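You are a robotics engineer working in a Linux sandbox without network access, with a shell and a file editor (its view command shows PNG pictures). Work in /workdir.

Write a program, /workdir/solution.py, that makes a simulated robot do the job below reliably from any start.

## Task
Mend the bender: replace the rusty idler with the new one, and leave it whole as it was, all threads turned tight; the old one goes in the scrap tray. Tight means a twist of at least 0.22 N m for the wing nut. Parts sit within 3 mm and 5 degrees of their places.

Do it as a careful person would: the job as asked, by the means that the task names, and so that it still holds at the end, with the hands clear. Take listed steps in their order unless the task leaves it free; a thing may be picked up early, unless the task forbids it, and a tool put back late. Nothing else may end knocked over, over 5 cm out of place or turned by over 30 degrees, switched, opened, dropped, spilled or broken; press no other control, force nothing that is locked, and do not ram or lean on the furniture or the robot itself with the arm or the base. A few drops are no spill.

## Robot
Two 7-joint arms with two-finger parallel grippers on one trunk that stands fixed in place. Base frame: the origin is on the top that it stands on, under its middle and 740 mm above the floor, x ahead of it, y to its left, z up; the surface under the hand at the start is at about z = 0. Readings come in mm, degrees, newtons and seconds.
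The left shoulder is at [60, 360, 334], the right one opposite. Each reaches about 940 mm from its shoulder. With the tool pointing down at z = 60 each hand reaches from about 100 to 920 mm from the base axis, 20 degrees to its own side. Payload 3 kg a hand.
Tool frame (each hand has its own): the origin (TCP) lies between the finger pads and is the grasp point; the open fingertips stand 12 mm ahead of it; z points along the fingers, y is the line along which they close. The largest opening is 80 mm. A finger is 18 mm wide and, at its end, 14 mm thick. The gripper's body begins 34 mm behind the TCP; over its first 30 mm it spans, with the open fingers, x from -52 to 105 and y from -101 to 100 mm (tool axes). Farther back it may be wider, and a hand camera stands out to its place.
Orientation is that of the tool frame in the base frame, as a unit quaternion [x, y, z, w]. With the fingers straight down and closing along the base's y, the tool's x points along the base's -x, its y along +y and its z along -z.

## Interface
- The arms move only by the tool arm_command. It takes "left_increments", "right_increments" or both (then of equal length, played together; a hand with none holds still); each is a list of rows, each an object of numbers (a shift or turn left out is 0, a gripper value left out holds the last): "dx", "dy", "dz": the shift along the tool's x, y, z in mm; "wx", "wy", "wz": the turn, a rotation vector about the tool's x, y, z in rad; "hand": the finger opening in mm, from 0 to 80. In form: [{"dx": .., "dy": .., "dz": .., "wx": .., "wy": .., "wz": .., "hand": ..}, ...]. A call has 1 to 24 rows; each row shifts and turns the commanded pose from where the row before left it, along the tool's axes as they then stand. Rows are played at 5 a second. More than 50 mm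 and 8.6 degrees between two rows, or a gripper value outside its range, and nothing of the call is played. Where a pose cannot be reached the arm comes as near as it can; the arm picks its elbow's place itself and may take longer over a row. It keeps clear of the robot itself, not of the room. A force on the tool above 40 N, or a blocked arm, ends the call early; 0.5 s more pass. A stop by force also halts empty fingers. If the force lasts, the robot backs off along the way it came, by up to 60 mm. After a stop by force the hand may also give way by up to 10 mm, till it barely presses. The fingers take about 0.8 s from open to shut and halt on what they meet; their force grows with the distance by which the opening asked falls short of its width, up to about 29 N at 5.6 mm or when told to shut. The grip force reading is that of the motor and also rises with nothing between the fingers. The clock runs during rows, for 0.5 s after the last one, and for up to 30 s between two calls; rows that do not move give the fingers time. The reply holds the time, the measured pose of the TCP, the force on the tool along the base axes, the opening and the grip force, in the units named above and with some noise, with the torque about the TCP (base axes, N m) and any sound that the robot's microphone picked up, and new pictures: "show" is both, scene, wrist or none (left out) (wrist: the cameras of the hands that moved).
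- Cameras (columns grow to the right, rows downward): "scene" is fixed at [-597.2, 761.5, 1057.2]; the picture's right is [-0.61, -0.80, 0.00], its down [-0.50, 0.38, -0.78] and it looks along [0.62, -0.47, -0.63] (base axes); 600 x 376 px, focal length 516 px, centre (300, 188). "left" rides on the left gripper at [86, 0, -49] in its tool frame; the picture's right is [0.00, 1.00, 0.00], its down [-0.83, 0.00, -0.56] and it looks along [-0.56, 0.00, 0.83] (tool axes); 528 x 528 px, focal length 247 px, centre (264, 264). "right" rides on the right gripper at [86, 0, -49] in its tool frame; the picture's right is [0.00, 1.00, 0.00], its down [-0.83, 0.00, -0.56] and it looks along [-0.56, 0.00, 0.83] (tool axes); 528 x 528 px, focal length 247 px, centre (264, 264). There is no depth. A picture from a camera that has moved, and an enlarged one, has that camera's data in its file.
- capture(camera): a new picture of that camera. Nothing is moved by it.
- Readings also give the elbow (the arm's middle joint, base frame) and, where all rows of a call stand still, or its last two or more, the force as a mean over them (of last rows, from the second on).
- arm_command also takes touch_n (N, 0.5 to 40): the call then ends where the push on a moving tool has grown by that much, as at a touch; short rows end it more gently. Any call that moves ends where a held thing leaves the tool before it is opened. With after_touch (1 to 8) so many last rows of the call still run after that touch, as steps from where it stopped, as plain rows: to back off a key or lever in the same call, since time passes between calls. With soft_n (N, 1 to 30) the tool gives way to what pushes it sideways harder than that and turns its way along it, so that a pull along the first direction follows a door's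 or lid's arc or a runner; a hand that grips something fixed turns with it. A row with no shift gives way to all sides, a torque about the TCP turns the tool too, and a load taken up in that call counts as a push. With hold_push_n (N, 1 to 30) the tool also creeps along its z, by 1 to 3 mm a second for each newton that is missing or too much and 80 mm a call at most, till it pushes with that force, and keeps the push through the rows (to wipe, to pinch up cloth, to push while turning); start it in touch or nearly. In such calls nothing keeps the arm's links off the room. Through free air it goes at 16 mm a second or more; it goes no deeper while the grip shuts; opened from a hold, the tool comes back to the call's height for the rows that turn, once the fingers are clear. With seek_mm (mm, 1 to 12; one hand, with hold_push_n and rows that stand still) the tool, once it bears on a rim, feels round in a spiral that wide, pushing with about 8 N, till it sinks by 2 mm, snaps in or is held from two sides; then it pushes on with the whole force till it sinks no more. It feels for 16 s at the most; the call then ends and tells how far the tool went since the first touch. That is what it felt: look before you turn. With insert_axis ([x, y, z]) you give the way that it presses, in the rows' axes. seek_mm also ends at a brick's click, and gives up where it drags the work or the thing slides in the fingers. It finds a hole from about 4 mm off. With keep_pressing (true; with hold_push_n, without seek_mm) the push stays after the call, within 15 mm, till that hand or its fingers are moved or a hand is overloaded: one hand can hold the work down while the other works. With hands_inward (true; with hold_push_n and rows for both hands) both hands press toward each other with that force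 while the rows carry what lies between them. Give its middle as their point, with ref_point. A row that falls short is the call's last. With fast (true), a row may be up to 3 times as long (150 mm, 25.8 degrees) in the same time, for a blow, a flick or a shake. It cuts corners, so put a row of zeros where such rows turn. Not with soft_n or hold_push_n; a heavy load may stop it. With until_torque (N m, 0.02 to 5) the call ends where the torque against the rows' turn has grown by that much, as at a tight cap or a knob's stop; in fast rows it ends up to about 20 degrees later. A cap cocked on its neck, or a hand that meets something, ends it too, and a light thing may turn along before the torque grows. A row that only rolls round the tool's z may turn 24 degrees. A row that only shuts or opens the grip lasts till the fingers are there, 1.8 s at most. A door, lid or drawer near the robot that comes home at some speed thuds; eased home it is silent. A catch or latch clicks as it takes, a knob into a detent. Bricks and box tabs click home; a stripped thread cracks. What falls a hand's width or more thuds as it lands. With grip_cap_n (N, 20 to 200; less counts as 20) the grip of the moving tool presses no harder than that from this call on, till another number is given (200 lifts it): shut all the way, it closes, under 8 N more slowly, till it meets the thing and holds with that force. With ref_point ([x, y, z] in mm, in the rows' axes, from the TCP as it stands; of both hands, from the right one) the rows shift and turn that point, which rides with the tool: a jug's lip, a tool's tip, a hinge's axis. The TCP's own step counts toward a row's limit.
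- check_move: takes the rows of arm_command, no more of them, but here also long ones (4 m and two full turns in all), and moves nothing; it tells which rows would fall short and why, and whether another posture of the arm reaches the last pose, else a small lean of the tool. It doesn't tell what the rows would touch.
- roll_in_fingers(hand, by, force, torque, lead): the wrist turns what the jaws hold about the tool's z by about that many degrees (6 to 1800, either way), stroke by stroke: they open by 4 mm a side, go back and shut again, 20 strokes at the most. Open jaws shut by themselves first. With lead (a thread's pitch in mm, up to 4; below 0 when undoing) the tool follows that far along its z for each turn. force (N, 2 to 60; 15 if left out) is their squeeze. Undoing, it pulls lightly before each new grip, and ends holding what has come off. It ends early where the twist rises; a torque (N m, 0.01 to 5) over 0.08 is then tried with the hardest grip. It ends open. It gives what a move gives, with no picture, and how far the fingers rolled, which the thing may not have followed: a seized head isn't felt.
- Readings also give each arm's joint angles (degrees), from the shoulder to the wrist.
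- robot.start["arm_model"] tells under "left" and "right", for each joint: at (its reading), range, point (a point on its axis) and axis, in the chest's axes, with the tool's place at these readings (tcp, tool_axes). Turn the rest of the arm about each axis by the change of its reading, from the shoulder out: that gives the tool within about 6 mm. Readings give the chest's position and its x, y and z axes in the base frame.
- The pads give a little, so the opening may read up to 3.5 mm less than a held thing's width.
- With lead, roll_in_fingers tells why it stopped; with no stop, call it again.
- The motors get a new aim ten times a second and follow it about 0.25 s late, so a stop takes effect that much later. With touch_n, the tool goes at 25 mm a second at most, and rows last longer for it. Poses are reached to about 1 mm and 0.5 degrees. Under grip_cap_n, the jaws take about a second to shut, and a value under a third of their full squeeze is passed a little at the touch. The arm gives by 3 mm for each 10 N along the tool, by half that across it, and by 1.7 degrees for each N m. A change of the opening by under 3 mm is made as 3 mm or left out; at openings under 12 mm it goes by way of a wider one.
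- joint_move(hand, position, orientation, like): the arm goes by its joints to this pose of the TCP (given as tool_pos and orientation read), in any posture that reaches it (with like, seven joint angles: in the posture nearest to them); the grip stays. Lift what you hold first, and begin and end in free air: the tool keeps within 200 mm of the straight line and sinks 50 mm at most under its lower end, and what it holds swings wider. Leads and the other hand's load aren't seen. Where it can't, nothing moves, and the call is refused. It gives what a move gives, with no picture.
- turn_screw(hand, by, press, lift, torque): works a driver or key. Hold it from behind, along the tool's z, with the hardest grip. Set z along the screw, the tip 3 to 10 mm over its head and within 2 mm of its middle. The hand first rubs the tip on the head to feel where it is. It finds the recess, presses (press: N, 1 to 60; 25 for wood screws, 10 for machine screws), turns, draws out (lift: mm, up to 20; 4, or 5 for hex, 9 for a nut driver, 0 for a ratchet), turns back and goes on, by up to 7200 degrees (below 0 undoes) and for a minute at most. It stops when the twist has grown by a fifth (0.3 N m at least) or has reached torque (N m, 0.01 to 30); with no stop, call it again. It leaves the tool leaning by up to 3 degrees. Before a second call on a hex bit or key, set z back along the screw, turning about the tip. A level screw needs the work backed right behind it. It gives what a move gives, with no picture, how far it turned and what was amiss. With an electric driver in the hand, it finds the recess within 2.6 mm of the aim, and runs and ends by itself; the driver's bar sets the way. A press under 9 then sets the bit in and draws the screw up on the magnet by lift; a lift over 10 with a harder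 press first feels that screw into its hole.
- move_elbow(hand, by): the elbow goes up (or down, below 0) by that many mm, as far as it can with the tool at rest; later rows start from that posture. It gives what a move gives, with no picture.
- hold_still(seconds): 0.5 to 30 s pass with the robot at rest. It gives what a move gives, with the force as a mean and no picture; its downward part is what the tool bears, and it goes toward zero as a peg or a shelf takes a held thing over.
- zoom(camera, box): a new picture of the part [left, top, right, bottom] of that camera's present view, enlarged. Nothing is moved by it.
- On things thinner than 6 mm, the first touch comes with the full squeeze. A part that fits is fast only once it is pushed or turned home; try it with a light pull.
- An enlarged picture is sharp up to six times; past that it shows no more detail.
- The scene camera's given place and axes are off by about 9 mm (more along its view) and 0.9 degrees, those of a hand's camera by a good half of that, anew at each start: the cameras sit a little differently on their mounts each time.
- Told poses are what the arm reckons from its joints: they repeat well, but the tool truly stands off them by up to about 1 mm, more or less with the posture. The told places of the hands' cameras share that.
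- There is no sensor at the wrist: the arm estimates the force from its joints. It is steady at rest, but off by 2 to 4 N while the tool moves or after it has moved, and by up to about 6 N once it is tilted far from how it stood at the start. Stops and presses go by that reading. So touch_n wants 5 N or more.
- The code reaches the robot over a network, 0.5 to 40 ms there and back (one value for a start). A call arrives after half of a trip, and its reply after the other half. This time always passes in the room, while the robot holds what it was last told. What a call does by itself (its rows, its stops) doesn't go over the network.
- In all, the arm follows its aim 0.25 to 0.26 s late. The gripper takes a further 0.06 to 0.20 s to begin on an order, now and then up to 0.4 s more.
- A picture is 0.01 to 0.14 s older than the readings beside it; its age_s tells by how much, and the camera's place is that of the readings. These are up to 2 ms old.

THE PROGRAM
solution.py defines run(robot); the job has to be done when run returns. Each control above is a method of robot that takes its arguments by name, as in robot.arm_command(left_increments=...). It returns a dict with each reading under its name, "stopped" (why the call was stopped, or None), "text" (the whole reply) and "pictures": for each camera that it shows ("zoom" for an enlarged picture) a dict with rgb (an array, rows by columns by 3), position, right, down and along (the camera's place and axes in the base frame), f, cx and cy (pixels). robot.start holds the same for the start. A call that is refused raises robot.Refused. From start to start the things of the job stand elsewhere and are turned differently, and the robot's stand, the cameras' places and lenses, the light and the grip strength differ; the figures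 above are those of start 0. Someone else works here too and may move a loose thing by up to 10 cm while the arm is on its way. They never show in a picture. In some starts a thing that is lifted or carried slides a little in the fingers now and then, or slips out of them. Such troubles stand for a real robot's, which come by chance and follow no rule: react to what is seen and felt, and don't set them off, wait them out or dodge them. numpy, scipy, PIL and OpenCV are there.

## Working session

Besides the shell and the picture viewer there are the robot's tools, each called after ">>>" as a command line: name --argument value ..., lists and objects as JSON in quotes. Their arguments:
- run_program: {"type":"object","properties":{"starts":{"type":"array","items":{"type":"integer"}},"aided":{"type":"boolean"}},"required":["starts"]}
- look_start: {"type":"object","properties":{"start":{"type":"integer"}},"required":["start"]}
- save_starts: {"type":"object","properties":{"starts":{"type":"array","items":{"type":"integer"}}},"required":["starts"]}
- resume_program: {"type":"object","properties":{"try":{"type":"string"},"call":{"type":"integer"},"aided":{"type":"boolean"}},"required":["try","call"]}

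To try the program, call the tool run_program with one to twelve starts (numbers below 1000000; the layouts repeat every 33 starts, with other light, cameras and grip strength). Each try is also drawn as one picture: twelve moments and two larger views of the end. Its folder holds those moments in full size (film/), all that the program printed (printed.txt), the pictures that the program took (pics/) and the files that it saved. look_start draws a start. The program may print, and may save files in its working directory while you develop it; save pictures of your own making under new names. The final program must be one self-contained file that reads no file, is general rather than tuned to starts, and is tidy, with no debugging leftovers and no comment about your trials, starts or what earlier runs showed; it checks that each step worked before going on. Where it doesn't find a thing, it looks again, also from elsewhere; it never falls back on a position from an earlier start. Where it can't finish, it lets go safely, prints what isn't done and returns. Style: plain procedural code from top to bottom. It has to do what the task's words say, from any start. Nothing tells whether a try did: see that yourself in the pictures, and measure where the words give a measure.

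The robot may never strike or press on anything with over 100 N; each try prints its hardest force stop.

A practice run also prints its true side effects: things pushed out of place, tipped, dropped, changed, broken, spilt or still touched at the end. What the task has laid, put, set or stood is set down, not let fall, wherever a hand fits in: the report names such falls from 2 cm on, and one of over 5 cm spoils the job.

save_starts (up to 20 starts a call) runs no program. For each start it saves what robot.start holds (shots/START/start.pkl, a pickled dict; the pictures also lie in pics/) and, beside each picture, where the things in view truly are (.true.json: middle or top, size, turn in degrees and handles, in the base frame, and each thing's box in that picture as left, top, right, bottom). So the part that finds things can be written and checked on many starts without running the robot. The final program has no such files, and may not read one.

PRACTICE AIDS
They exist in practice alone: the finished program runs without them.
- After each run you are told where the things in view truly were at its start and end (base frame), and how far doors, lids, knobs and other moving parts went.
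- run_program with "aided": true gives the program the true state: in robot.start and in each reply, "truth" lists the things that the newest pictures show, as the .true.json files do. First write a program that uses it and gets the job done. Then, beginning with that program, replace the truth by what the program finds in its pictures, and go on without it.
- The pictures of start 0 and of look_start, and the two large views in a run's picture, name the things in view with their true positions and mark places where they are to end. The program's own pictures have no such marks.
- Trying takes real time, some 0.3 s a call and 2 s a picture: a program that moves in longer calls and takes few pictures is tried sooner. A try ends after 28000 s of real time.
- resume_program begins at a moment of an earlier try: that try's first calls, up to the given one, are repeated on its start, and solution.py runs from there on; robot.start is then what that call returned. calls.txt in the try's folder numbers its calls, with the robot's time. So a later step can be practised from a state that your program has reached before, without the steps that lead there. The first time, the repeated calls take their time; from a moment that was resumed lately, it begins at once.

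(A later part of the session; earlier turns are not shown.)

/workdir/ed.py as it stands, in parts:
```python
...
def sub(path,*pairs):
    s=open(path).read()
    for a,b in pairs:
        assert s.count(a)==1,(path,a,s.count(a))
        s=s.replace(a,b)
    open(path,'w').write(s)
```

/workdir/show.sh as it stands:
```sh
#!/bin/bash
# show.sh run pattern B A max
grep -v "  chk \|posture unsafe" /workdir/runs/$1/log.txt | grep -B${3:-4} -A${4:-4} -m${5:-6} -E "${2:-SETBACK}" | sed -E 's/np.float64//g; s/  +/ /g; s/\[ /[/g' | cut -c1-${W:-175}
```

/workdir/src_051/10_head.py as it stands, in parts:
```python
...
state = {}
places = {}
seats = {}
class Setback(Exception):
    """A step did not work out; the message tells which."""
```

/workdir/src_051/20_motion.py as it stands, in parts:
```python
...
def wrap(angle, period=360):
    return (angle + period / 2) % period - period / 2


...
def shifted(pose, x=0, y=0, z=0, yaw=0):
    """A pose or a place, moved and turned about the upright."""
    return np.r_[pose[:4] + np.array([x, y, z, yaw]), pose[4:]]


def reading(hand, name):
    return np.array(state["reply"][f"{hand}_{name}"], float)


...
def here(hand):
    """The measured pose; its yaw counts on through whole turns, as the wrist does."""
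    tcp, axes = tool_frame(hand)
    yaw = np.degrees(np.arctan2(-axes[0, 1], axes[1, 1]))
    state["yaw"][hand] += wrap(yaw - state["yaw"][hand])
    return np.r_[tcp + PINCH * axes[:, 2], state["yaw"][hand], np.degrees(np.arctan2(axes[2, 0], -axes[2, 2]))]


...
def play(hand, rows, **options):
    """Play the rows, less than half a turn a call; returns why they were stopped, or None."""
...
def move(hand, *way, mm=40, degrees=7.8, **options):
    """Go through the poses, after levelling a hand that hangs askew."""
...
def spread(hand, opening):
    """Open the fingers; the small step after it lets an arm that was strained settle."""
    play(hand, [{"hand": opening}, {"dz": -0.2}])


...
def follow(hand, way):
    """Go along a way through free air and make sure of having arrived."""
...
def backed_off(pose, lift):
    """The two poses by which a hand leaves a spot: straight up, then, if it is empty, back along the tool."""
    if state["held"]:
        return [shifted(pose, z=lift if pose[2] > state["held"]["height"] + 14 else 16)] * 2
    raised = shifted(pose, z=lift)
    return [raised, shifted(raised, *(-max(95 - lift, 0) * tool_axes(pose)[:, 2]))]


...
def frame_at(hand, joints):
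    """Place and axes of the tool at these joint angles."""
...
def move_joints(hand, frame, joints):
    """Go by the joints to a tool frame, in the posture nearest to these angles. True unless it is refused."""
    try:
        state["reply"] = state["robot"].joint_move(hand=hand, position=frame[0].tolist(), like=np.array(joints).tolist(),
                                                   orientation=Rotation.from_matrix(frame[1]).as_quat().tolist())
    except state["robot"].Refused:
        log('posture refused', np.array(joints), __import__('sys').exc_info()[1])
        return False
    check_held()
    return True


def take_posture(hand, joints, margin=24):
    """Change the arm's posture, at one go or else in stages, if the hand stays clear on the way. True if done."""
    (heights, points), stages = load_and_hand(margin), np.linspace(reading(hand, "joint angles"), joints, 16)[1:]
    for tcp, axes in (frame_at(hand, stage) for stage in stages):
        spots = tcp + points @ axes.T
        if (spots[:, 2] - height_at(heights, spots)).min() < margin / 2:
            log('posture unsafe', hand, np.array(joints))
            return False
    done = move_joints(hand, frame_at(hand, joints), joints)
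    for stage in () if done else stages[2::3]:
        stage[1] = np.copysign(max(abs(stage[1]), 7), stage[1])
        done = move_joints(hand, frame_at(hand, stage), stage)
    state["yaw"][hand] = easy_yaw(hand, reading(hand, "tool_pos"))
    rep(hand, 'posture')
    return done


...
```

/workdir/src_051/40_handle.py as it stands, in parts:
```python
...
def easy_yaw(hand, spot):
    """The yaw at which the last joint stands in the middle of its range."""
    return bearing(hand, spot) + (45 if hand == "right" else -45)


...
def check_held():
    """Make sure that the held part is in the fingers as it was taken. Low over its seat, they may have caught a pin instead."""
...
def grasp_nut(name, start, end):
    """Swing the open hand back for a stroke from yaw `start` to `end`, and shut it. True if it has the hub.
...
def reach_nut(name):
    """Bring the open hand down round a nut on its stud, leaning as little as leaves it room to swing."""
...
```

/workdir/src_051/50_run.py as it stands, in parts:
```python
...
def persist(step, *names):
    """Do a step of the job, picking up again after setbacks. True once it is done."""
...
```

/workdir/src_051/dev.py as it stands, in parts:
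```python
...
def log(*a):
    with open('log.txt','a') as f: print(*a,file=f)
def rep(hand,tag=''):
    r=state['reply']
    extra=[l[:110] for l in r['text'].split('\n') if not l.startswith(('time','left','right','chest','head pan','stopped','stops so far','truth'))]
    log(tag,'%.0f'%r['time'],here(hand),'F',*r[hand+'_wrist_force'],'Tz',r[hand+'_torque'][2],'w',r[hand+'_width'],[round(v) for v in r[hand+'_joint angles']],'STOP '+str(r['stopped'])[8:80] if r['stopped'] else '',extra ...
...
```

```bash
cd /workdir && python3 - <<'E'
from ed import sub
sub('src/20_motion.py',
('''    """Change the arm's posture, at one go or else in stages, if the hand stays clear on the way. True if done."""''',
 '''    """Change the arm's posture, if the hand stays clear on the way. True if done.

    It goes in short stages, since a long move by the joints may swing wide.
    """'''),
('''    done = move_joints(hand, frame_at(hand, joints), joints)
    for stage in () if done else stages[2::3]:
        stage[1] = np.copysign(max(abs(stage[1]), 7), stage[1])
        done = move_joints(hand, frame_at(hand, stage), stage)
    state["yaw"][hand] = easy_yaw(hand, reading(hand, "tool_pos"))
    rep(hand, 'posture')
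''','''    for stage in stages[2::3]:
        stage[1] = np.copysign(max(abs(stage[1]), 7), stage[1])
        done = move_joints(hand, frame_at(hand, stage), stage)
        log('   stage', '%.1f' % state["reply"]["time"], stage, reading(hand, "joint angles") - stage)
    rep(hand, 'posture')
'''),
('''        return False
    check_held()
    return True
''','''        return False
    state["yaw"][hand] += wrap(here(hand)[3] - state["yaw"][hand])
    check_held()
    if state["reply"]["stopped"]:
        raise Setback(f"the {hand} arm did not get through: {state['reply']['stopped']}")
    return True
'''))
E
sed -n '/^def move_joints/,/^def swing_elbow/p' src/20_motion.py
```

```text
def move_joints(hand, frame, joints):
    """Go by the joints to a tool frame, in the posture nearest to these angles. True unless it is refused."""
    try:
        state["reply"] = state["robot"].joint_move(hand=hand, position=frame[0].tolist(), like=np.array(joints).tolist(),
                                                   orientation=Rotation.from_matrix(frame[1]).as_quat().tolist())
    except state["robot"].Refused:
        log('posture refused', np.array(joints), __import__('sys').exc_info()[1])
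        return False
    state["yaw"][hand] += wrap(here(hand)[3] - state["yaw"][hand])
    check_held()
    if state["reply"]["stopped"]:
        raise Setback(f"the {hand} arm did not get through: {state['reply']['stopped']}")
    return True


def take_posture(hand, joints, margin=24):
    """Change the arm's posture, if the hand stays clear on the way. True if done.

    It goes in short stages, since a long move by the joints may swing wide.
    """
    (heights, points), stages = load_and_hand(margin), np.linspace(reading(hand, "joint angles"), joints, 16)[1:]
    for tcp, axes in (frame_at(hand, stage) for stage in stages):
        spots = tcp + points @ axes.T
        if (spots[:, 2] - height_at(heights, spots)).min() < margin / 2:
            log('posture unsafe', hand, np.array(joints))
            return False
    for stage in stages[2::3]:
        stage[1] = np.copysign(max(abs(stage[1]), 7), stage[1])
        done = move_joints(hand, frame_at(hand, stage), stage)
        log('   stage', '%.1f' % state["reply"]["time"], stage, reading(hand, "joint angles") - stage)
    rep(hand, 'posture')
    return done


def swing_elbow(swivel):
```

```bash
cd /workdir && grep -H "^ swing.*STOP" runs/0[45]*/log.txt | sed 's/  */ /g' | cut -c1-220 | head; python3 - <<'E'
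from ed import sub
sub('src/20_motion.py',
('''    state["yaw"][hand] += wrap(here(hand)[3] - state["yaw"][hand])
    check_held()''','''    check_held()'''),
('''    rep(hand, 'posture')
''','''    state["yaw"][hand] = easy_yaw(hand, reading(hand, "tool_pos"))
    rep(hand, 'posture')
'''))
E
cat > t_probe.py <<'E'
DROP=0;DROPS=()
def nut_yaw(name):
    r=state['robot'].capture(camera='right')
    c=[t for t in r['truth'] if t['name']=='wing nut' and np.linalg.norm(np.array(t['centre'][:2])-seats[name][:2])<8]
    return c[0]['yaw'] if c else np.nan
def probe(name):
    reach_nut(name);swing=state['swing'][name]
    y0=nut_yaw(name)
    for _ in range(3):
        hub=grasp_nut(name,swing[2],swing[1]);seen=[]
        log('PROBE start',name,hub,'%.1f'%wrap(nut_yaw(name)-y0))
        while here('right')[3]>swing[1]+3:
            move('right',shifted(here('right'),yaw=-3),degrees=1.5)
            d=wrap(nut_yaw(name)-y0);seen.append('%.1f/%.2f'%(d,reading('right','torque')[2]))
            if d<-1.2 or len(seen)>16: break
        loaded=reading('right','torque')[2];play('right',[{'hand':52}])
        log('PROBE',name,'moved %.1f twist %.2f'%(d,loaded-reading('right','torque')[2]),' '.join(seen[-7:]))
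        if d<-1.2: break
        spread('right',52);places[name][3]=y0
    spread('right',52)
    if swing[0] > 20: move("right", np.r_[here("right")[:3] + [0, 0, 2], swing[2] - 6, swing[0]], degrees=7)
    follow("right", backed_off(here("right"), 20))
def hook(i):
    if i in(9,10): persist(probe,'far nut' if i==9 else 'near nut')
E
./res.sh t_probe.py -
```

```text
(no output)
```

>>> run_program --starts '[234,244,245,249,250,256,258,263,235,237,257,243]' --aided true

```text
start 234: the program ran to its end; ended at 2025 s after 1900 calls; force stops 0; side effects: none; picture: runs/052_start234/film.png
truly, at the start (base frame, mm): idler middle [106.0, 192.0, 31.0], turned -90.0 degrees; idler middle [206.0, 415.0, 15.0], turned 90.0 degrees; top plate middle [122.0, 150.0, 57.0], turned -90.0 degrees; crank middle [175.0, 150.0, 100.0], turned 0.0 degrees; wing nut middle [120.0, 58.0, 65.0], turned -90.0 degrees; shaft cap middle [137.0, 150.0, 102.0], turned -90.0 degrees; rusty idler middle [106.0, 108.0, 31.0], turned -90.0 degrees; scrap tray top [160.0, -170.0, 4.0], turned -90.0 degrees; rolled hoop middle [460.0, -310.0, 10.0], turned -90.0 degrees; rolled hoop middle [440.0, -150.0, 10.0], turned -90.0 degrees; leaflet middle [422.0, 374.0, 133.0], turned -88.0 degrees; scrap tray middle [160.0, -170.0, 15.0], turned -90.0 degrees
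truly, at the end (base frame, mm): idler middle [106.0, 192.0, 31.0], turned -90.0 degrees; idler middle [106.0, 108.0, 31.0], turned 29.0 degrees; drive roller middle [137.0, 150.0, 59.0], turned -91.0 degrees; top plate middle [122.0, 149.0, 57.0], turned -90.0 degrees; crank middle [175.0, 149.0, 101.0], turned -1.0 degrees; wing nut middle [120.0, 242.0, 65.0], turned 135.0 degrees; wing nut middle [120.0, 58.0, 65.0], turned -144.0 degrees; shaft cap middle [137.0, 150.0, 102.0], turned -90.0 degrees; rusty idler middle [175.0, -150.0, 19.0], turned -154.0 degrees; scrap tray top [160.0, -170.0, 4.0], turned -90.0 degrees; leaflet middle [422.0, 374.0, 133.0], turned -88.0 degrees
the near nut slipped out of the fingers
the far nut slipped out of the fingers
all done

start 244: the program ran to its end; ended at 1783 s after 1401 calls; force stops 0; side effects: none; picture: runs/052_start244/film.png
truly, at the start (base frame, mm): idler middle [186.0, 327.0, 15.0], turned -51.0 degrees; top plate middle [122.0, 150.0, 57.0], turned -90.0 degrees; crank middle [175.0, 150.0, 100.0], turned 0.0 degrees; wing nut middle [120.0, 58.0, 65.0], turned -90.0 degrees; shaft cap middle [137.0, 150.0, 102.0], turned -90.0 degrees; rusty idler middle [106.0, 108.0, 31.0], turned -90.0 degrees; scrap tray top [160.0, -170.0, 4.0], turned -90.0 degrees; rolled hoop middle [460.0, -310.0, 10.0], turned -90.0 degrees; rolled hoop middle [440.0, -150.0, 10.0], turned -90.0 degrees; scrap tray middle [160.0, -170.0, 15.0], turned -90.0 degrees; leaflet middle [403.0, 227.0, 133.0], turned -92.0 degrees
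truly, at the end (base frame, mm): idler middle [106.0, 192.0, 31.0], turned -90.0 degrees; idler middle [106.0, 108.0, 31.0], turned -49.0 degrees; drive roller middle [137.0, 150.0, 59.0], turned -89.0 degrees; top plate middle [122.0, 151.0, 57.0], turned -90.0 degrees; crank middle [175.0, 150.0, 101.0], turned 1.0 degrees; wing nut middle [120.0, 242.0, 65.0], turned -66.0 degrees; wing nut middle [120.0, 58.0, 65.0], turned -100.0 degrees; shaft cap middle [137.0, 150.0, 102.0], turned -91.0 degrees; rusty idler middle [177.0, -151.0, 19.0], turned 15.0 degrees; scrap tray top [160.0, -170.0, 4.0], turned -90.0 degrees; leaflet middle [403.0, 227.0, 133.0], turned -92.0 degrees
the fingers did not close on the new idler
all done

start 245: the program ran to its end; ended at 1660 s after 1248 calls; force stops 0; side effects: none; picture: runs/052_start245/film.png
truly, at the start (base frame, mm): idler middle [280.0, 366.0, 15.0], turned 130.0 degrees; top plate middle [122.0, 150.0, 57.0], turned -90.0 degrees; crank middle [175.0, 150.0, 100.0], turned 0.0 degrees; wing nut middle [120.0, 58.0, 65.0], turned -90.0 degrees; shaft cap middle [137.0, 150.0, 102.0], turned -90.0 degrees; rusty idler middle [106.0, 108.0, 31.0], turned -90.0 degrees; scrap tray top [160.0, -170.0, 4.0], turned -90.0 degrees; rolled hoop middle [460.0, -310.0, 10.0], turned -90.0 degrees; rolled hoop middle [440.0, -150.0, 10.0], turned -90.0 degrees; leaflet middle [448.0, 343.0, 133.0], turned -93.0 degrees; scrap tray middle [160.0, -170.0, 15.0], turned -90.0 degrees
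truly, at the end (base frame, mm): idler middle [106.0, 192.0, 31.0], turned -90.0 degrees; idler middle [106.0, 108.0, 31.0], turned 92.0 degrees; drive roller middle [137.0, 150.0, 59.0], turned -90.0 degrees; top plate middle [122.0, 150.0, 57.0], turned -90.0 degrees; crank middle [176.0, 150.0, 100.0], turned 0.0 degrees; wing nut middle [120.0, 242.0, 65.0], turned -58.0 degrees; wing nut middle [120.0, 58.0, 65.0], turned -124.0 degrees; shaft cap middle [138.0, 150.0, 102.0], turned -90.0 degrees; rusty idler middle [176.0, -150.0, 19.0], turned -157.0 degrees; scrap tray top [160.0, -170.0, 4.0], turned -90.0 degrees; leaflet middle [448.0, 343.0, 133.0], turned -93.0 degrees
all done

start 249: the program ran to its end; ended at 1635 s after 1197 calls; force stops 0; side effects: none; picture: runs/052_start249/film.png
truly, at the start (base frame, mm): idler middle [106.0, 192.0, 31.0], turned -90.0 degrees; idler middle [250.0, 215.0, 15.0], turned 37.0 degrees; top plate middle [122.0, 150.0, 57.0], turned -90.0 degrees; crank middle [175.0, 150.0, 100.0], turned 0.0 degrees; wing nut middle [120.0, 242.0, 65.0], turned -90.0 degrees; wing nut middle [120.0, 58.0, 65.0], turned -90.0 degrees; shaft cap middle [137.0, 150.0, 102.0], turned -90.0 degrees; rusty idler middle [106.0, 108.0, 31.0], turned -90.0 degrees; scrap tray top [160.0, -170.0, 4.0], turned -90.0 degrees; rolled hoop middle [460.0, -310.0, 10.0], turned -90.0 degrees; rolled hoop middle [440.0, -150.0, 10.0], turned -90.0 degrees; leaflet middle [434.0, 380.0, 133.0], turned -99.0 degrees; scrap tray middle [160.0, -170.0, 15.0], turned -90.0 degrees
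truly, at the end (base frame, mm): idler middle [106.0, 192.0, 31.0], turned -90.0 degrees; idler middle [106.0, 108.0, 31.0], turned 89.0 degrees; drive roller middle [136.0, 150.0, 59.0], turned -91.0 degrees; top plate middle [122.0, 150.0, 57.0], turned -90.0 degrees; crank middle [175.0, 150.0, 100.0], turned -1.0 degrees; wing nut middle [120.0, 242.0, 65.0], turned -36.0 degrees; wing nut middle [120.0, 58.0, 65.0], turned -112.0 degrees; shaft cap middle [137.0, 150.0, 102.0], turned -90.0 degrees; rusty idler middle [172.0, -149.0, 19.0], turned -155.0 degrees; scrap tray top [160.0, -170.0, 4.0], turned -90.0 degrees; leaflet middle [434.0, 380.0, 133.0], turned -99.0 degrees
all done

start 250: the program ran to its end; ended at 1825 s after 1340 calls; force stops 0; side effects: none; picture: runs/052_start250/film.png
truly, at the start (base frame, mm): idler middle [106.0, 192.0, 31.0], turned -90.0 degrees; idler middle [267.0, 105.0, 15.0], turned 111.0 degrees; top plate middle [122.0, 150.0, 57.0], turned -90.0 degrees; crank middle [175.0, 150.0, 100.0], turned 0.0 degrees; wing nut middle [120.0, 242.0, 65.0], turned -90.0 degrees; wing nut middle [120.0, 58.0, 65.0], turned -90.0 degrees; shaft cap middle [137.0, 150.0, 102.0], turned -90.0 degrees; rusty idler middle [106.0, 108.0, 31.0], turned -90.0 degrees; scrap tray top [160.0, -170.0, 4.0], turned -90.0 degrees; rolled hoop middle [460.0, -310.0, 10.0], turned -90.0 degrees; rolled hoop middle [440.0, -150.0, 10.0], turned -90.0 degrees; leaflet middle [434.0, 252.0, 133.0], turned -89.0 degrees
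truly, at the end (base frame, mm): idler middle [106.0, 192.0, 31.0], turned -90.0 degrees; idler middle [106.0, 108.0, 31.0], turned -170.0 degrees; drive roller middle [136.0, 150.0, 59.0], turned -92.0 degrees; top plate middle [122.0, 149.0, 57.0], turned -90.0 degrees; crank middle [175.0, 149.0, 101.0], turned -2.0 degrees; wing nut middle [120.0, 242.0, 65.0], turned -67.0 degrees; wing nut middle [120.0, 58.0, 65.0], turned -110.0 degrees; shaft cap middle [137.0, 150.0, 102.0], turned -91.0 degrees; rusty idler middle [174.0, -148.0, 19.0], turned -152.0 degrees; scrap tray top [160.0, -170.0, 4.0], turned -90.0 degrees; leaflet middle [434.0, 252.0, 133.0], turned -89.0 degrees
the fingers did not close on the new idler
the crank slipped out of the fingers
all done

start 256: the program ran to its end; ended at 2266 s after 1767 calls; force stops 0; side effects: none; picture: runs/052_start256/film.png
truly, at the start (base frame, mm): idler middle [106.0, 192.0, 31.0], turned -90.0 degrees; idler middle [231.0, 393.0, 15.0], turned 151.0 degrees; top plate middle [122.0, 150.0, 57.0], turned -90.0 degrees; crank middle [175.0, 150.0, 100.0], turned 0.0 degrees; wing nut middle [120.0, 58.0, 65.0], turned -90.0 degrees; shaft cap middle [137.0, 150.0, 102.0], turned -90.0 degrees; rusty idler middle [106.0, 108.0, 31.0], turned -90.0 degrees; leaflet middle [434.0, 399.0, 133.0], turned -87.0 degrees; rolled hoop middle [460.0, -310.0, 10.0], turned -90.0 degrees; rolled hoop middle [440.0, -150.0, 10.0], turned -90.0 degrees
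truly, at the end (base frame, mm): idler middle [106.0, 192.0, 31.0], turned -90.0 degrees; idler middle [106.0, 108.0, 31.0], turned 102.0 degrees; drive roller middle [137.0, 150.0, 59.0], turned -90.0 degrees; top plate middle [122.0, 150.0, 57.0], turned -89.0 degrees; crank middle [176.0, 149.0, 100.0], turned 0.0 degrees; wing nut middle [120.0, 242.0, 65.0], turned -43.0 degrees; wing nut middle [120.0, 58.0, 65.0], turned -100.0 degrees; shaft cap middle [137.0, 150.0, 102.0], turned -90.0 degrees; rusty idler middle [177.0, -149.0, 19.0], turned -159.0 degrees; scrap tray top [160.0, -170.0, 4.0], turned -90.0 degrees; leaflet middle [434.0, 399.0, 133.0], turned -87.0 degrees
the crank slipped out of the fingers
the crank slipped out of the fingers
the crank is not where it was
the crank is not where it was
all done

start 258: the program ran to its end; ended at 1694 s after 1152 calls; force stops 0; side effects: none; picture: runs/052_start258/film.png
truly, at the start (base frame, mm): idler middle [106.0, 192.0, 31.0], turned -90.0 degrees; idler middle [277.0, 107.0, 15.0], turned -96.0 degrees; top plate middle [122.0, 150.0, 57.0], turned -90.0 degrees; crank middle [175.0, 150.0, 100.0], turned 0.0 degrees; wing nut middle [120.0, 58.0, 65.0], turned -90.0 degrees; shaft cap middle [137.0, 150.0, 102.0], turned -90.0 degrees; rusty idler middle [106.0, 108.0, 31.0], turned -90.0 degrees; scrap tray top [160.0, -170.0, 4.0], turned -90.0 degrees; rolled hoop middle [460.0, -310.0, 10.0], turned -90.0 degrees; rolled hoop middle [440.0, -150.0, 10.0], turned -90.0 degrees; leaflet middle [465.0, 381.0, 133.0], turned -89.0 degrees; scrap tray middle [160.0, -170.0, 15.0], turned -90.0 degrees
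truly, at the end (base frame, mm): idler middle [106.0, 192.0, 31.0], turned -90.0 degrees; idler middle [106.0, 108.0, 31.0], turned -109.0 degrees; drive roller middle [136.0, 150.0, 59.0], turned -90.0 degrees; top plate middle [122.0, 150.0, 57.0], turned -90.0 degrees; crank middle [175.0, 150.0, 101.0], turned 0.0 degrees; wing nut middle [120.0, 242.0, 65.0], turned -42.0 degrees; wing nut middle [120.0, 58.0, 65.0], turned -118.0 degrees; shaft cap middle [137.0, 150.0, 102.0], turned -90.0 degrees; rusty idler middle [178.0, -152.0, 19.0], turned -154.0 degrees; scrap tray top [160.0, -170.0, 4.0], turned -90.0 degrees; leaflet middle [465.0, 381.0, 133.0], turned -89.0 degrees
the right hand did not get through: out of reach
all done

start 263: the program ran to its end; ended at 1820 s after 1293 calls; force stops 0; side effects: none; picture: runs/052_start263/film.png
truly, at the start (base frame, mm): idler middle [106.0, 192.0, 31.0], turned -90.0 degrees; idler middle [274.0, 216.0, 15.0], turned -8.0 degrees; top plate middle [122.0, 150.0, 57.0], turned -90.0 degrees; crank middle [175.0, 150.0, 100.0], turned 0.0 degrees; wing nut middle [120.0, 242.0, 65.0], turned -90.0 degrees; wing nut middle [120.0, 58.0, 65.0], turned -90.0 degrees; shaft cap middle [137.0, 150.0, 102.0], turned -90.0 degrees; rusty idler middle [106.0, 108.0, 31.0], turned -90.0 degrees; rolled hoop middle [460.0, -310.0, 10.0], turned -90.0 degrees; rolled hoop middle [440.0, -150.0, 10.0], turned -90.0 degrees; leaflet middle [441.0, 386.0, 133.0], turned -89.0 degrees; scrap tray middle [160.0, -170.0, 15.0], turned -90.0 degrees
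truly, at the end (base frame, mm): idler middle [106.0, 192.0, 31.0], turned -90.0 degrees; idler middle [106.0, 108.0, 31.0], turned -49.0 degrees; drive roller middle [136.0, 150.0, 59.0], turned -92.0 degrees; top plate middle [121.0, 149.0, 57.0], turned -91.0 degrees; crank middle [175.0, 149.0, 100.0], turned -2.0 degrees; wing nut middle [120.0, 242.0, 65.0], turned -66.0 degrees; wing nut middle [120.0, 58.0, 65.0], turned -113.0 degrees; shaft cap middle [137.0, 150.0, 102.0], turned -90.0 degrees; rusty idler middle [176.0, -149.0, 19.0], turned -156.0 degrees; scrap tray top [160.0, -170.0, 4.0], turned -90.0 degrees; leaflet middle [441.0, 386.0, 133.0], turned -89.0 degrees
the near nut slipped out of the fingers
the near nut slipped out of the fingers
all done

start 235: the program ran to its end; ended at 1245 s after 787 calls; force stops 0; side effects: none; picture: runs/052_start235/film.png
truly, at the start (base frame, mm): idler middle [156.0, 142.0, 31.0], turned -90.0 degrees; idler middle [324.0, 62.0, 15.0], turned 89.0 degrees; top plate middle [171.0, 100.0, 57.0], turned -90.0 degrees; crank middle [225.0, 100.0, 100.0], turned 0.0 degrees; wing nut middle [170.0, 192.0, 65.0], turned -90.0 degrees; wing nut middle [170.0, 8.0, 65.0], turned -90.0 degrees; shaft cap middle [187.0, 100.0, 102.0], turned -90.0 degrees; rusty idler middle [156.0, 58.0, 31.0], turned -90.0 degrees; scrap tray top [210.0, -220.0, 4.0], turned -90.0 degrees; leaflet middle [462.0, 358.0, 133.0], turned -88.0 degrees; rolled hoop middle [490.0, -200.0, 10.0], turned -90.0 degrees; rolled hoop middle [510.0, -360.0, 10.0], turned -90.0 degrees; scrap tray middle [210.0, -220.0, 15.0], turned -90.0 degrees
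truly, at the end (base frame, mm): idler middle [156.0, 142.0, 31.0], turned -90.0 degrees; idler middle [156.0, 58.0, 31.0], turned 74.0 degrees; drive roller middle [187.0, 100.0, 59.0], turned -90.0 degrees; top plate middle [172.0, 100.0, 57.0], turned -90.0 degrees; crank middle [226.0, 100.0, 100.0], turned 0.0 degrees; wing nut middle [170.0, 192.0, 65.0], turned -6.0 degrees; wing nut middle [170.0, 8.0, 65.0], turned 10.0 degrees; shaft cap middle [188.0, 100.0, 102.0], turned -90.0 degrees; rusty idler middle [225.0, -198.0, 19.0], turned 49.0 degrees; scrap tray top [210.0, -220.0, 4.0], turned -90.0 degrees; leaflet middle [462.0, 358.0, 133.0], turned -88.0 degrees
the fingers did not close on the new idler
all done

start 237: the program ran to its end; ended at 1197 s after 758 calls; force stops 0; side effects: none; picture: runs/052_start237/film.png
truly, at the start (base frame, mm): idler middle [156.0, 142.0, 31.0], turned -90.0 degrees; idler middle [283.0, 94.0, 15.0], turned 53.0 degrees; top plate middle [172.0, 100.0, 57.0], turned -90.0 degrees; crank middle [225.0, 100.0, 100.0], turned 0.0 degrees; wing nut middle [170.0, 192.0, 65.0], turned -90.0 degrees; wing nut middle [170.0, 8.0, 65.0], turned -90.0 degrees; shaft cap middle [187.0, 100.0, 102.0], turned -90.0 degrees; rusty idler middle [156.0, 58.0, 31.0], turned -90.0 degrees; leaflet middle [473.0, 189.0, 133.0], turned -95.0 degrees; rolled hoop middle [490.0, -200.0, 10.0], turned -90.0 degrees; rolled hoop middle [510.0, -360.0, 10.0], turned -90.0 degrees
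truly, at the end (base frame, mm): idler middle [156.0, 142.0, 31.0], turned -90.0 degrees; idler middle [156.0, 58.0, 31.0], turned 15.0 degrees; drive roller middle [187.0, 100.0, 59.0], turned -90.0 degrees; top plate middle [172.0, 101.0, 57.0], turned -90.0 degrees; crank middle [226.0, 100.0, 100.0], turned 0.0 degrees; wing nut middle [170.0, 192.0, 65.0], turned -6.0 degrees; wing nut middle [170.0, 8.0, 65.0], turned 15.0 degrees; shaft cap middle [188.0, 100.0, 102.0], turned -90.0 degrees; rusty idler middle [225.0, -199.0, 19.0], turned 46.0 degrees; scrap tray top [210.0, -220.0, 4.0], turned -90.0 degrees; leaflet middle [473.0, 189.0, 133.0], turned -95.0 degrees
all done

start 257: the program ran to its end; ended at 1690 s after 1104 calls; force stops 2, the hardest at 60 N; side effects: none; picture: runs/052_start257/film.png
truly, at the start (base frame, mm): idler middle [156.0, 142.0, 31.0], turned -90.0 degrees; idler middle [250.0, 323.0, 15.0], turned -102.0 degrees; top plate middle [171.0, 100.0, 57.0], turned -90.0 degrees; crank middle [225.0, 100.0, 100.0], turned 0.0 degrees; wing nut middle [170.0, 192.0, 65.0], turned -90.0 degrees; wing nut middle [170.0, 8.0, 65.0], turned -90.0 degrees; shaft cap middle [187.0, 100.0, 102.0], turned -90.0 degrees; rusty idler middle [156.0, 58.0, 31.0], turned -90.0 degrees; scrap tray top [210.0, -220.0, 4.0], turned -90.0 degrees; leaflet middle [487.0, 302.0, 133.0], turned -93.0 degrees; rolled hoop middle [490.0, -200.0, 10.0], turned -90.0 degrees; rolled hoop middle [510.0, -360.0, 10.0], turned -90.0 degrees
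truly, at the end (base frame, mm): idler middle [156.0, 142.0, 31.0], turned -90.0 degrees; idler middle [156.0, 58.0, 31.0], turned -133.0 degrees; drive roller middle [187.0, 100.0, 59.0], turned -90.0 degrees; top plate middle [172.0, 100.0, 57.0], turned -90.0 degrees; crank middle [226.0, 100.0, 100.0], turned 0.0 degrees; wing nut middle [170.0, 192.0, 65.0], turned -16.0 degrees; wing nut middle [170.0, 8.0, 65.0], turned -14.0 degrees; shaft cap middle [187.0, 100.0, 102.0], turned -90.0 degrees; rusty idler middle [228.0, -197.0, 19.0], turned 49.0 degrees; scrap tray top [210.0, -220.0, 4.0], turned -90.0 degrees; leaflet middle [487.0, 302.0, 133.0], turned -93.0 degrees
the near nut is not between the fingers
the fingers did not close on the near nut
all done

start 243: the program ran to its end; ended at 2173 s after 1713 calls; force stops 0; side effects: none; picture: runs/052_start243/film.png
truly, at the start (base frame, mm): idler middle [106.0, 192.0, 31.0], turned -90.0 degrees; idler middle [29.0, 167.0, 15.0], turned 19.0 degrees; top plate middle [122.0, 150.0, 57.0], turned -90.0 degrees; crank middle [175.0, 150.0, 100.0], turned 0.0 degrees; wing nut middle [120.0, 242.0, 65.0], turned -90.0 degrees; wing nut middle [120.0, 58.0, 65.0], turned -90.0 degrees; shaft cap middle [137.0, 150.0, 102.0], turned -90.0 degrees; rusty idler middle [106.0, 108.0, 31.0], turned -90.0 degrees; scrap tray top [160.0, -170.0, 4.0], turned -90.0 degrees; rolled hoop middle [460.0, -310.0, 10.0], turned -90.0 degrees; rolled hoop middle [440.0, -150.0, 10.0], turned -90.0 degrees; leaflet middle [332.0, 469.0, 133.0], turned -109.0 degrees; scrap tray middle [160.0, -170.0, 15.0], turned -90.0 degrees
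truly, at the end (base frame, mm): idler middle [106.0, 192.0, 31.0], turned -90.0 degrees; idler middle [106.0, 108.0, 31.0], turned 7.0 degrees; drive roller middle [137.0, 150.0, 59.0], turned -90.0 degrees; top plate middle [122.0, 149.0, 57.0], turned -90.0 degrees; crank middle [176.0, 150.0, 100.0], turned 0.0 degrees; wing nut middle [120.0, 242.0, 65.0], turned -45.0 degrees; wing nut middle [120.0, 58.0, 65.0], turned -113.0 degrees; shaft cap middle [138.0, 150.0, 102.0], turned -90.0 degrees; rusty idler middle [178.0, -150.0, 19.0], turned -165.0 degrees; scrap tray top [160.0, -170.0, 4.0], turned -90.0 degrees; leaflet middle [332.0, 469.0, 133.0], turned -109.0 degrees
the far nut slipped out of the fingers
the far nut slipped out of the fingers
the fingers did not close on the far nut
the far nut slipped out of the fingers
all done
```

```bash
cd /workdir; cp -r src src_052; for r in runs/052_*; do echo "$(basename $r | cut -c10-): $(grep -E -B1 '== done [89]' $r/log.txt | grep twist | tr -d '\n' | sed 's/  */ /g') | $(grep '^PROBE [fn]' $r/log.txt | awk '{print $2,$5,$7,"["$(NF-1),$NF"]"}' | tr '\n' ';')"; done; ./show.sh 052_start257 "SETBACK the near nut is not" 7 14 1 | grep -v "swing\|  *fit " | cut -c1-210; python3 - <<'E'
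import glob,re,numpy as np
for f in sorted(glob.glob('/workdir/runs/052_*/log.txt')):
    for l in open(f):
        if l.startswith('   stage'):
            a=re.findall(r'\[([^\]]*)\]',l);d=np.array(a[1].split(),float)
            if np.abs(d).max()>15: print(f[-16:-8],re.sub(' +',' ',l.strip())[:130])
E
```

```text
234:  twist 0.56 True twist 0.68 True | far -2.0 0.77 [-1.0/0.73 -2.0/1.05];near 14.0 0.18 [14.0/0.28 14.0/0.31];near 4.0 0.42 [6.0/0.36 4.0/0.50];near 3.0 0.46 [3.0/0.07 3.0/0.49];
235:  twist 0.53 True twist 0.47 False | far -3.0 0.55 [-1.0/0.57 -3.0/0.55];near -2.0 0.55 [0.0/0.39 -2.0/0.62];
237:  twist 0.60 True twist 0.43 False | far -3.0 0.78 [-1.0/0.67 -3.0/0.73];near -3.0 0.42 [0.0/0.31 -3.0/0.27];
243:  twist 0.60 True twist 0.51 True | far -3.0 0.60 [-1.0/0.26 -3.0/0.35];near -3.0 0.72 [-1.0/0.45 -3.0/0.60];
244:  twist 0.59 True twist 0.43 False | far -1.0 0.58 [0.0/0.51 -1.0/0.33];far -1.0 0.54 [-1.0/-0.02 -1.0/0.33];far -1.0 0.36 [-1.0/0.10 -1.0/0.28];near -4.0 0.44 [-1.0/0.16 -4.0/0.24];
245:  twist 0.45 True twist 0.63 True | far -2.0 0.35 [0.0/0.41 -2.0/0.37];near 0.0 0.20 [0.0/0.07 0.0/0.11];near 0.0 0.02 [0.0/0.03 0.0/-0.06];near 0.0 0.14 [0.0/-0.03 0.0/-0.04];
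249:  twist 0.38 True twist 0.63 True | far -3.0 0.46 [-1.0/0.50 -3.0/0.44];near -2.0 0.61 [0.0/0.27 -2.0/0.65];
250:  twist 0.41 True twist 0.53 True | far 0.0 0.11 [0.0/0.25 0.0/0.19];far 0.0 0.32 [0.0/0.32 0.0/0.30];far 0.0 0.29 [0.0/0.15 0.0/0.45];near -3.0 0.56 [0.0/0.64 -3.0/0.68];
256:  twist 0.76 True twist 0.44 False | far -2.0 0.83 [-1.0/0.79 -2.0/0.93];near -2.0 0.43 [0.0/0.39 -2.0/0.43];
257:  twist 0.53 True twist 0.59 True | far -2.0 0.52 [0.52 -2.0/0.48];near 7.0 0.16 [7.0/0.05 7.0/0.03];near 3.0 0.42 [6.0/0.22 3.0/0.26];near 3.0 0.55 [3.0/-0.12 3.0/0.38];
258:  twist 0.78 True twist 0.57 True | far -2.0 0.80 [-1.0/0.77 -2.0/0.87];near -3.0 0.72 [-1.0/0.77 -3.0/0.64];
263:  twist 0.65 True twist 0.51 True | far -1.0 0.56 [0.0/0.63 -1.0/0.70];far -2.0 0.65 [-1.0/0.59 -2.0/0.68];near -3.0 0.69 [0.0/0.58 -3.0/0.74];
 pull 0.1 298 [169.1 8.3 71.2 202.3 -0.3] F -4.9 0.9 -11.5 Tz -0.1 w 15.7 [32, 10, 37, 158, -21, 16, -114] 
 grasp 8 304 [171.1 9. 72.1 34.2 -0.4] F 0.2 0.3 0.4 Tz -0.3 w 15.4 [59, 7, 13, 158, -7, 14, 44] 
stroke 168 60.3 309 [169.3 8.4 72.7 202.5 -0. ] F -3.5 -3.9 7.2 Tz -0.13 w 15.4 [31, 9, 38, 158, -21, 16, -114] 
 pull 0.0 310 [169.4 8.3 72.7 202.4 -0.2] F -2.4 2.1 -9.5 Tz -0.09 w 15.4 [31, 9, 38, 158, -21, 16, -114] 
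 grasp -4 316 [171.8 9.6 72.2 34.1 -0.2] F 1.0 -0.3 2.3 Tz 0.05 w 15.7 [58, 8, 14, 158, -8, 15, 45] 
stroke 168 60.9 321 [168.8 8.1 72.8 202.5 -0.4] F -6.2 -5.2 3.2 Tz -0.1 w 15.7 [29, 10, 39, 158, -21, 16, -114] 
 pull 1.9 322 [169.3 8.4 74.7 202.6 -0.4] F -1.6 -1.0 -1.2 Tz -0.12 w 15.7 [28, 9, 40, 158, -20, 16, -115] 
SETBACK the near nut is not between the fingers
 328 [171.2 9.1 72.5 34. -0. ] F -0.5 0.2 0.4 Tz -0.08 w 0.0 [56, 8, 15, 158, -9, 15, 46] 
 on seat [171.2 9.7 57. 154. 0. 0. ] 0.03
 hint [200.4 -70.4 8.2] 0.31
 close 3 [200.4 -70.4 8.2] [201.3 -68.6 8. ] 0.92 slope 91
search near nut [171.2 9.7 60.9 2358.6 0. 0. ] 3 [189.9 -70.5 0. 5.5 80.9 93.8] TRUE [([170, 192, 65], -90, 0), ([200, -70, 8], 99, 90)]
upend near nut [201.8 -68.6 17. 189.3 -30. ] end [55 45 35] opening 47
SETBACK the fingers did not close on the near nut
 419 [202. -68.9 16.8 189.3 -29.9] F -1.1 0.4 1.6 Tz 0.01 w 0.0 [89, 22, -29, 150, 51, 45, -176] 
```

```bash
cd /workdir && ls && wc -l src/*.py
```

```text
chk.py
chks.sh
crops.py
ddata.py
dev.py
ed.py
final.py
ftest.py
ikx.py
last.sh
lay.py
layouts.pkl
layouts.py
lib0.py
mk.sh
mklay.py
mont.py
off.py
offl.py
pdata.py
pics
ptest.py
res.sh
runs
shots
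show.sh
solution.py
src
src_041
src_042
src_044
src_047
src_049
src_051
src_052
st.py
start0
sumlog.sh
t.py
t_aid.py
t_cap.py
t_data.py
t_drop.py
t_fetch.py
t_job.py
t_probe.py
t_x.py
zs.py
  124 src/10_head.py
  388 src/20_motion.py
  296 src/30_see.py
  272 src/35_find.py
  528 src/40_handle.py
  237 src/50_run.py
   71 src/dev.py
 1916 total
```

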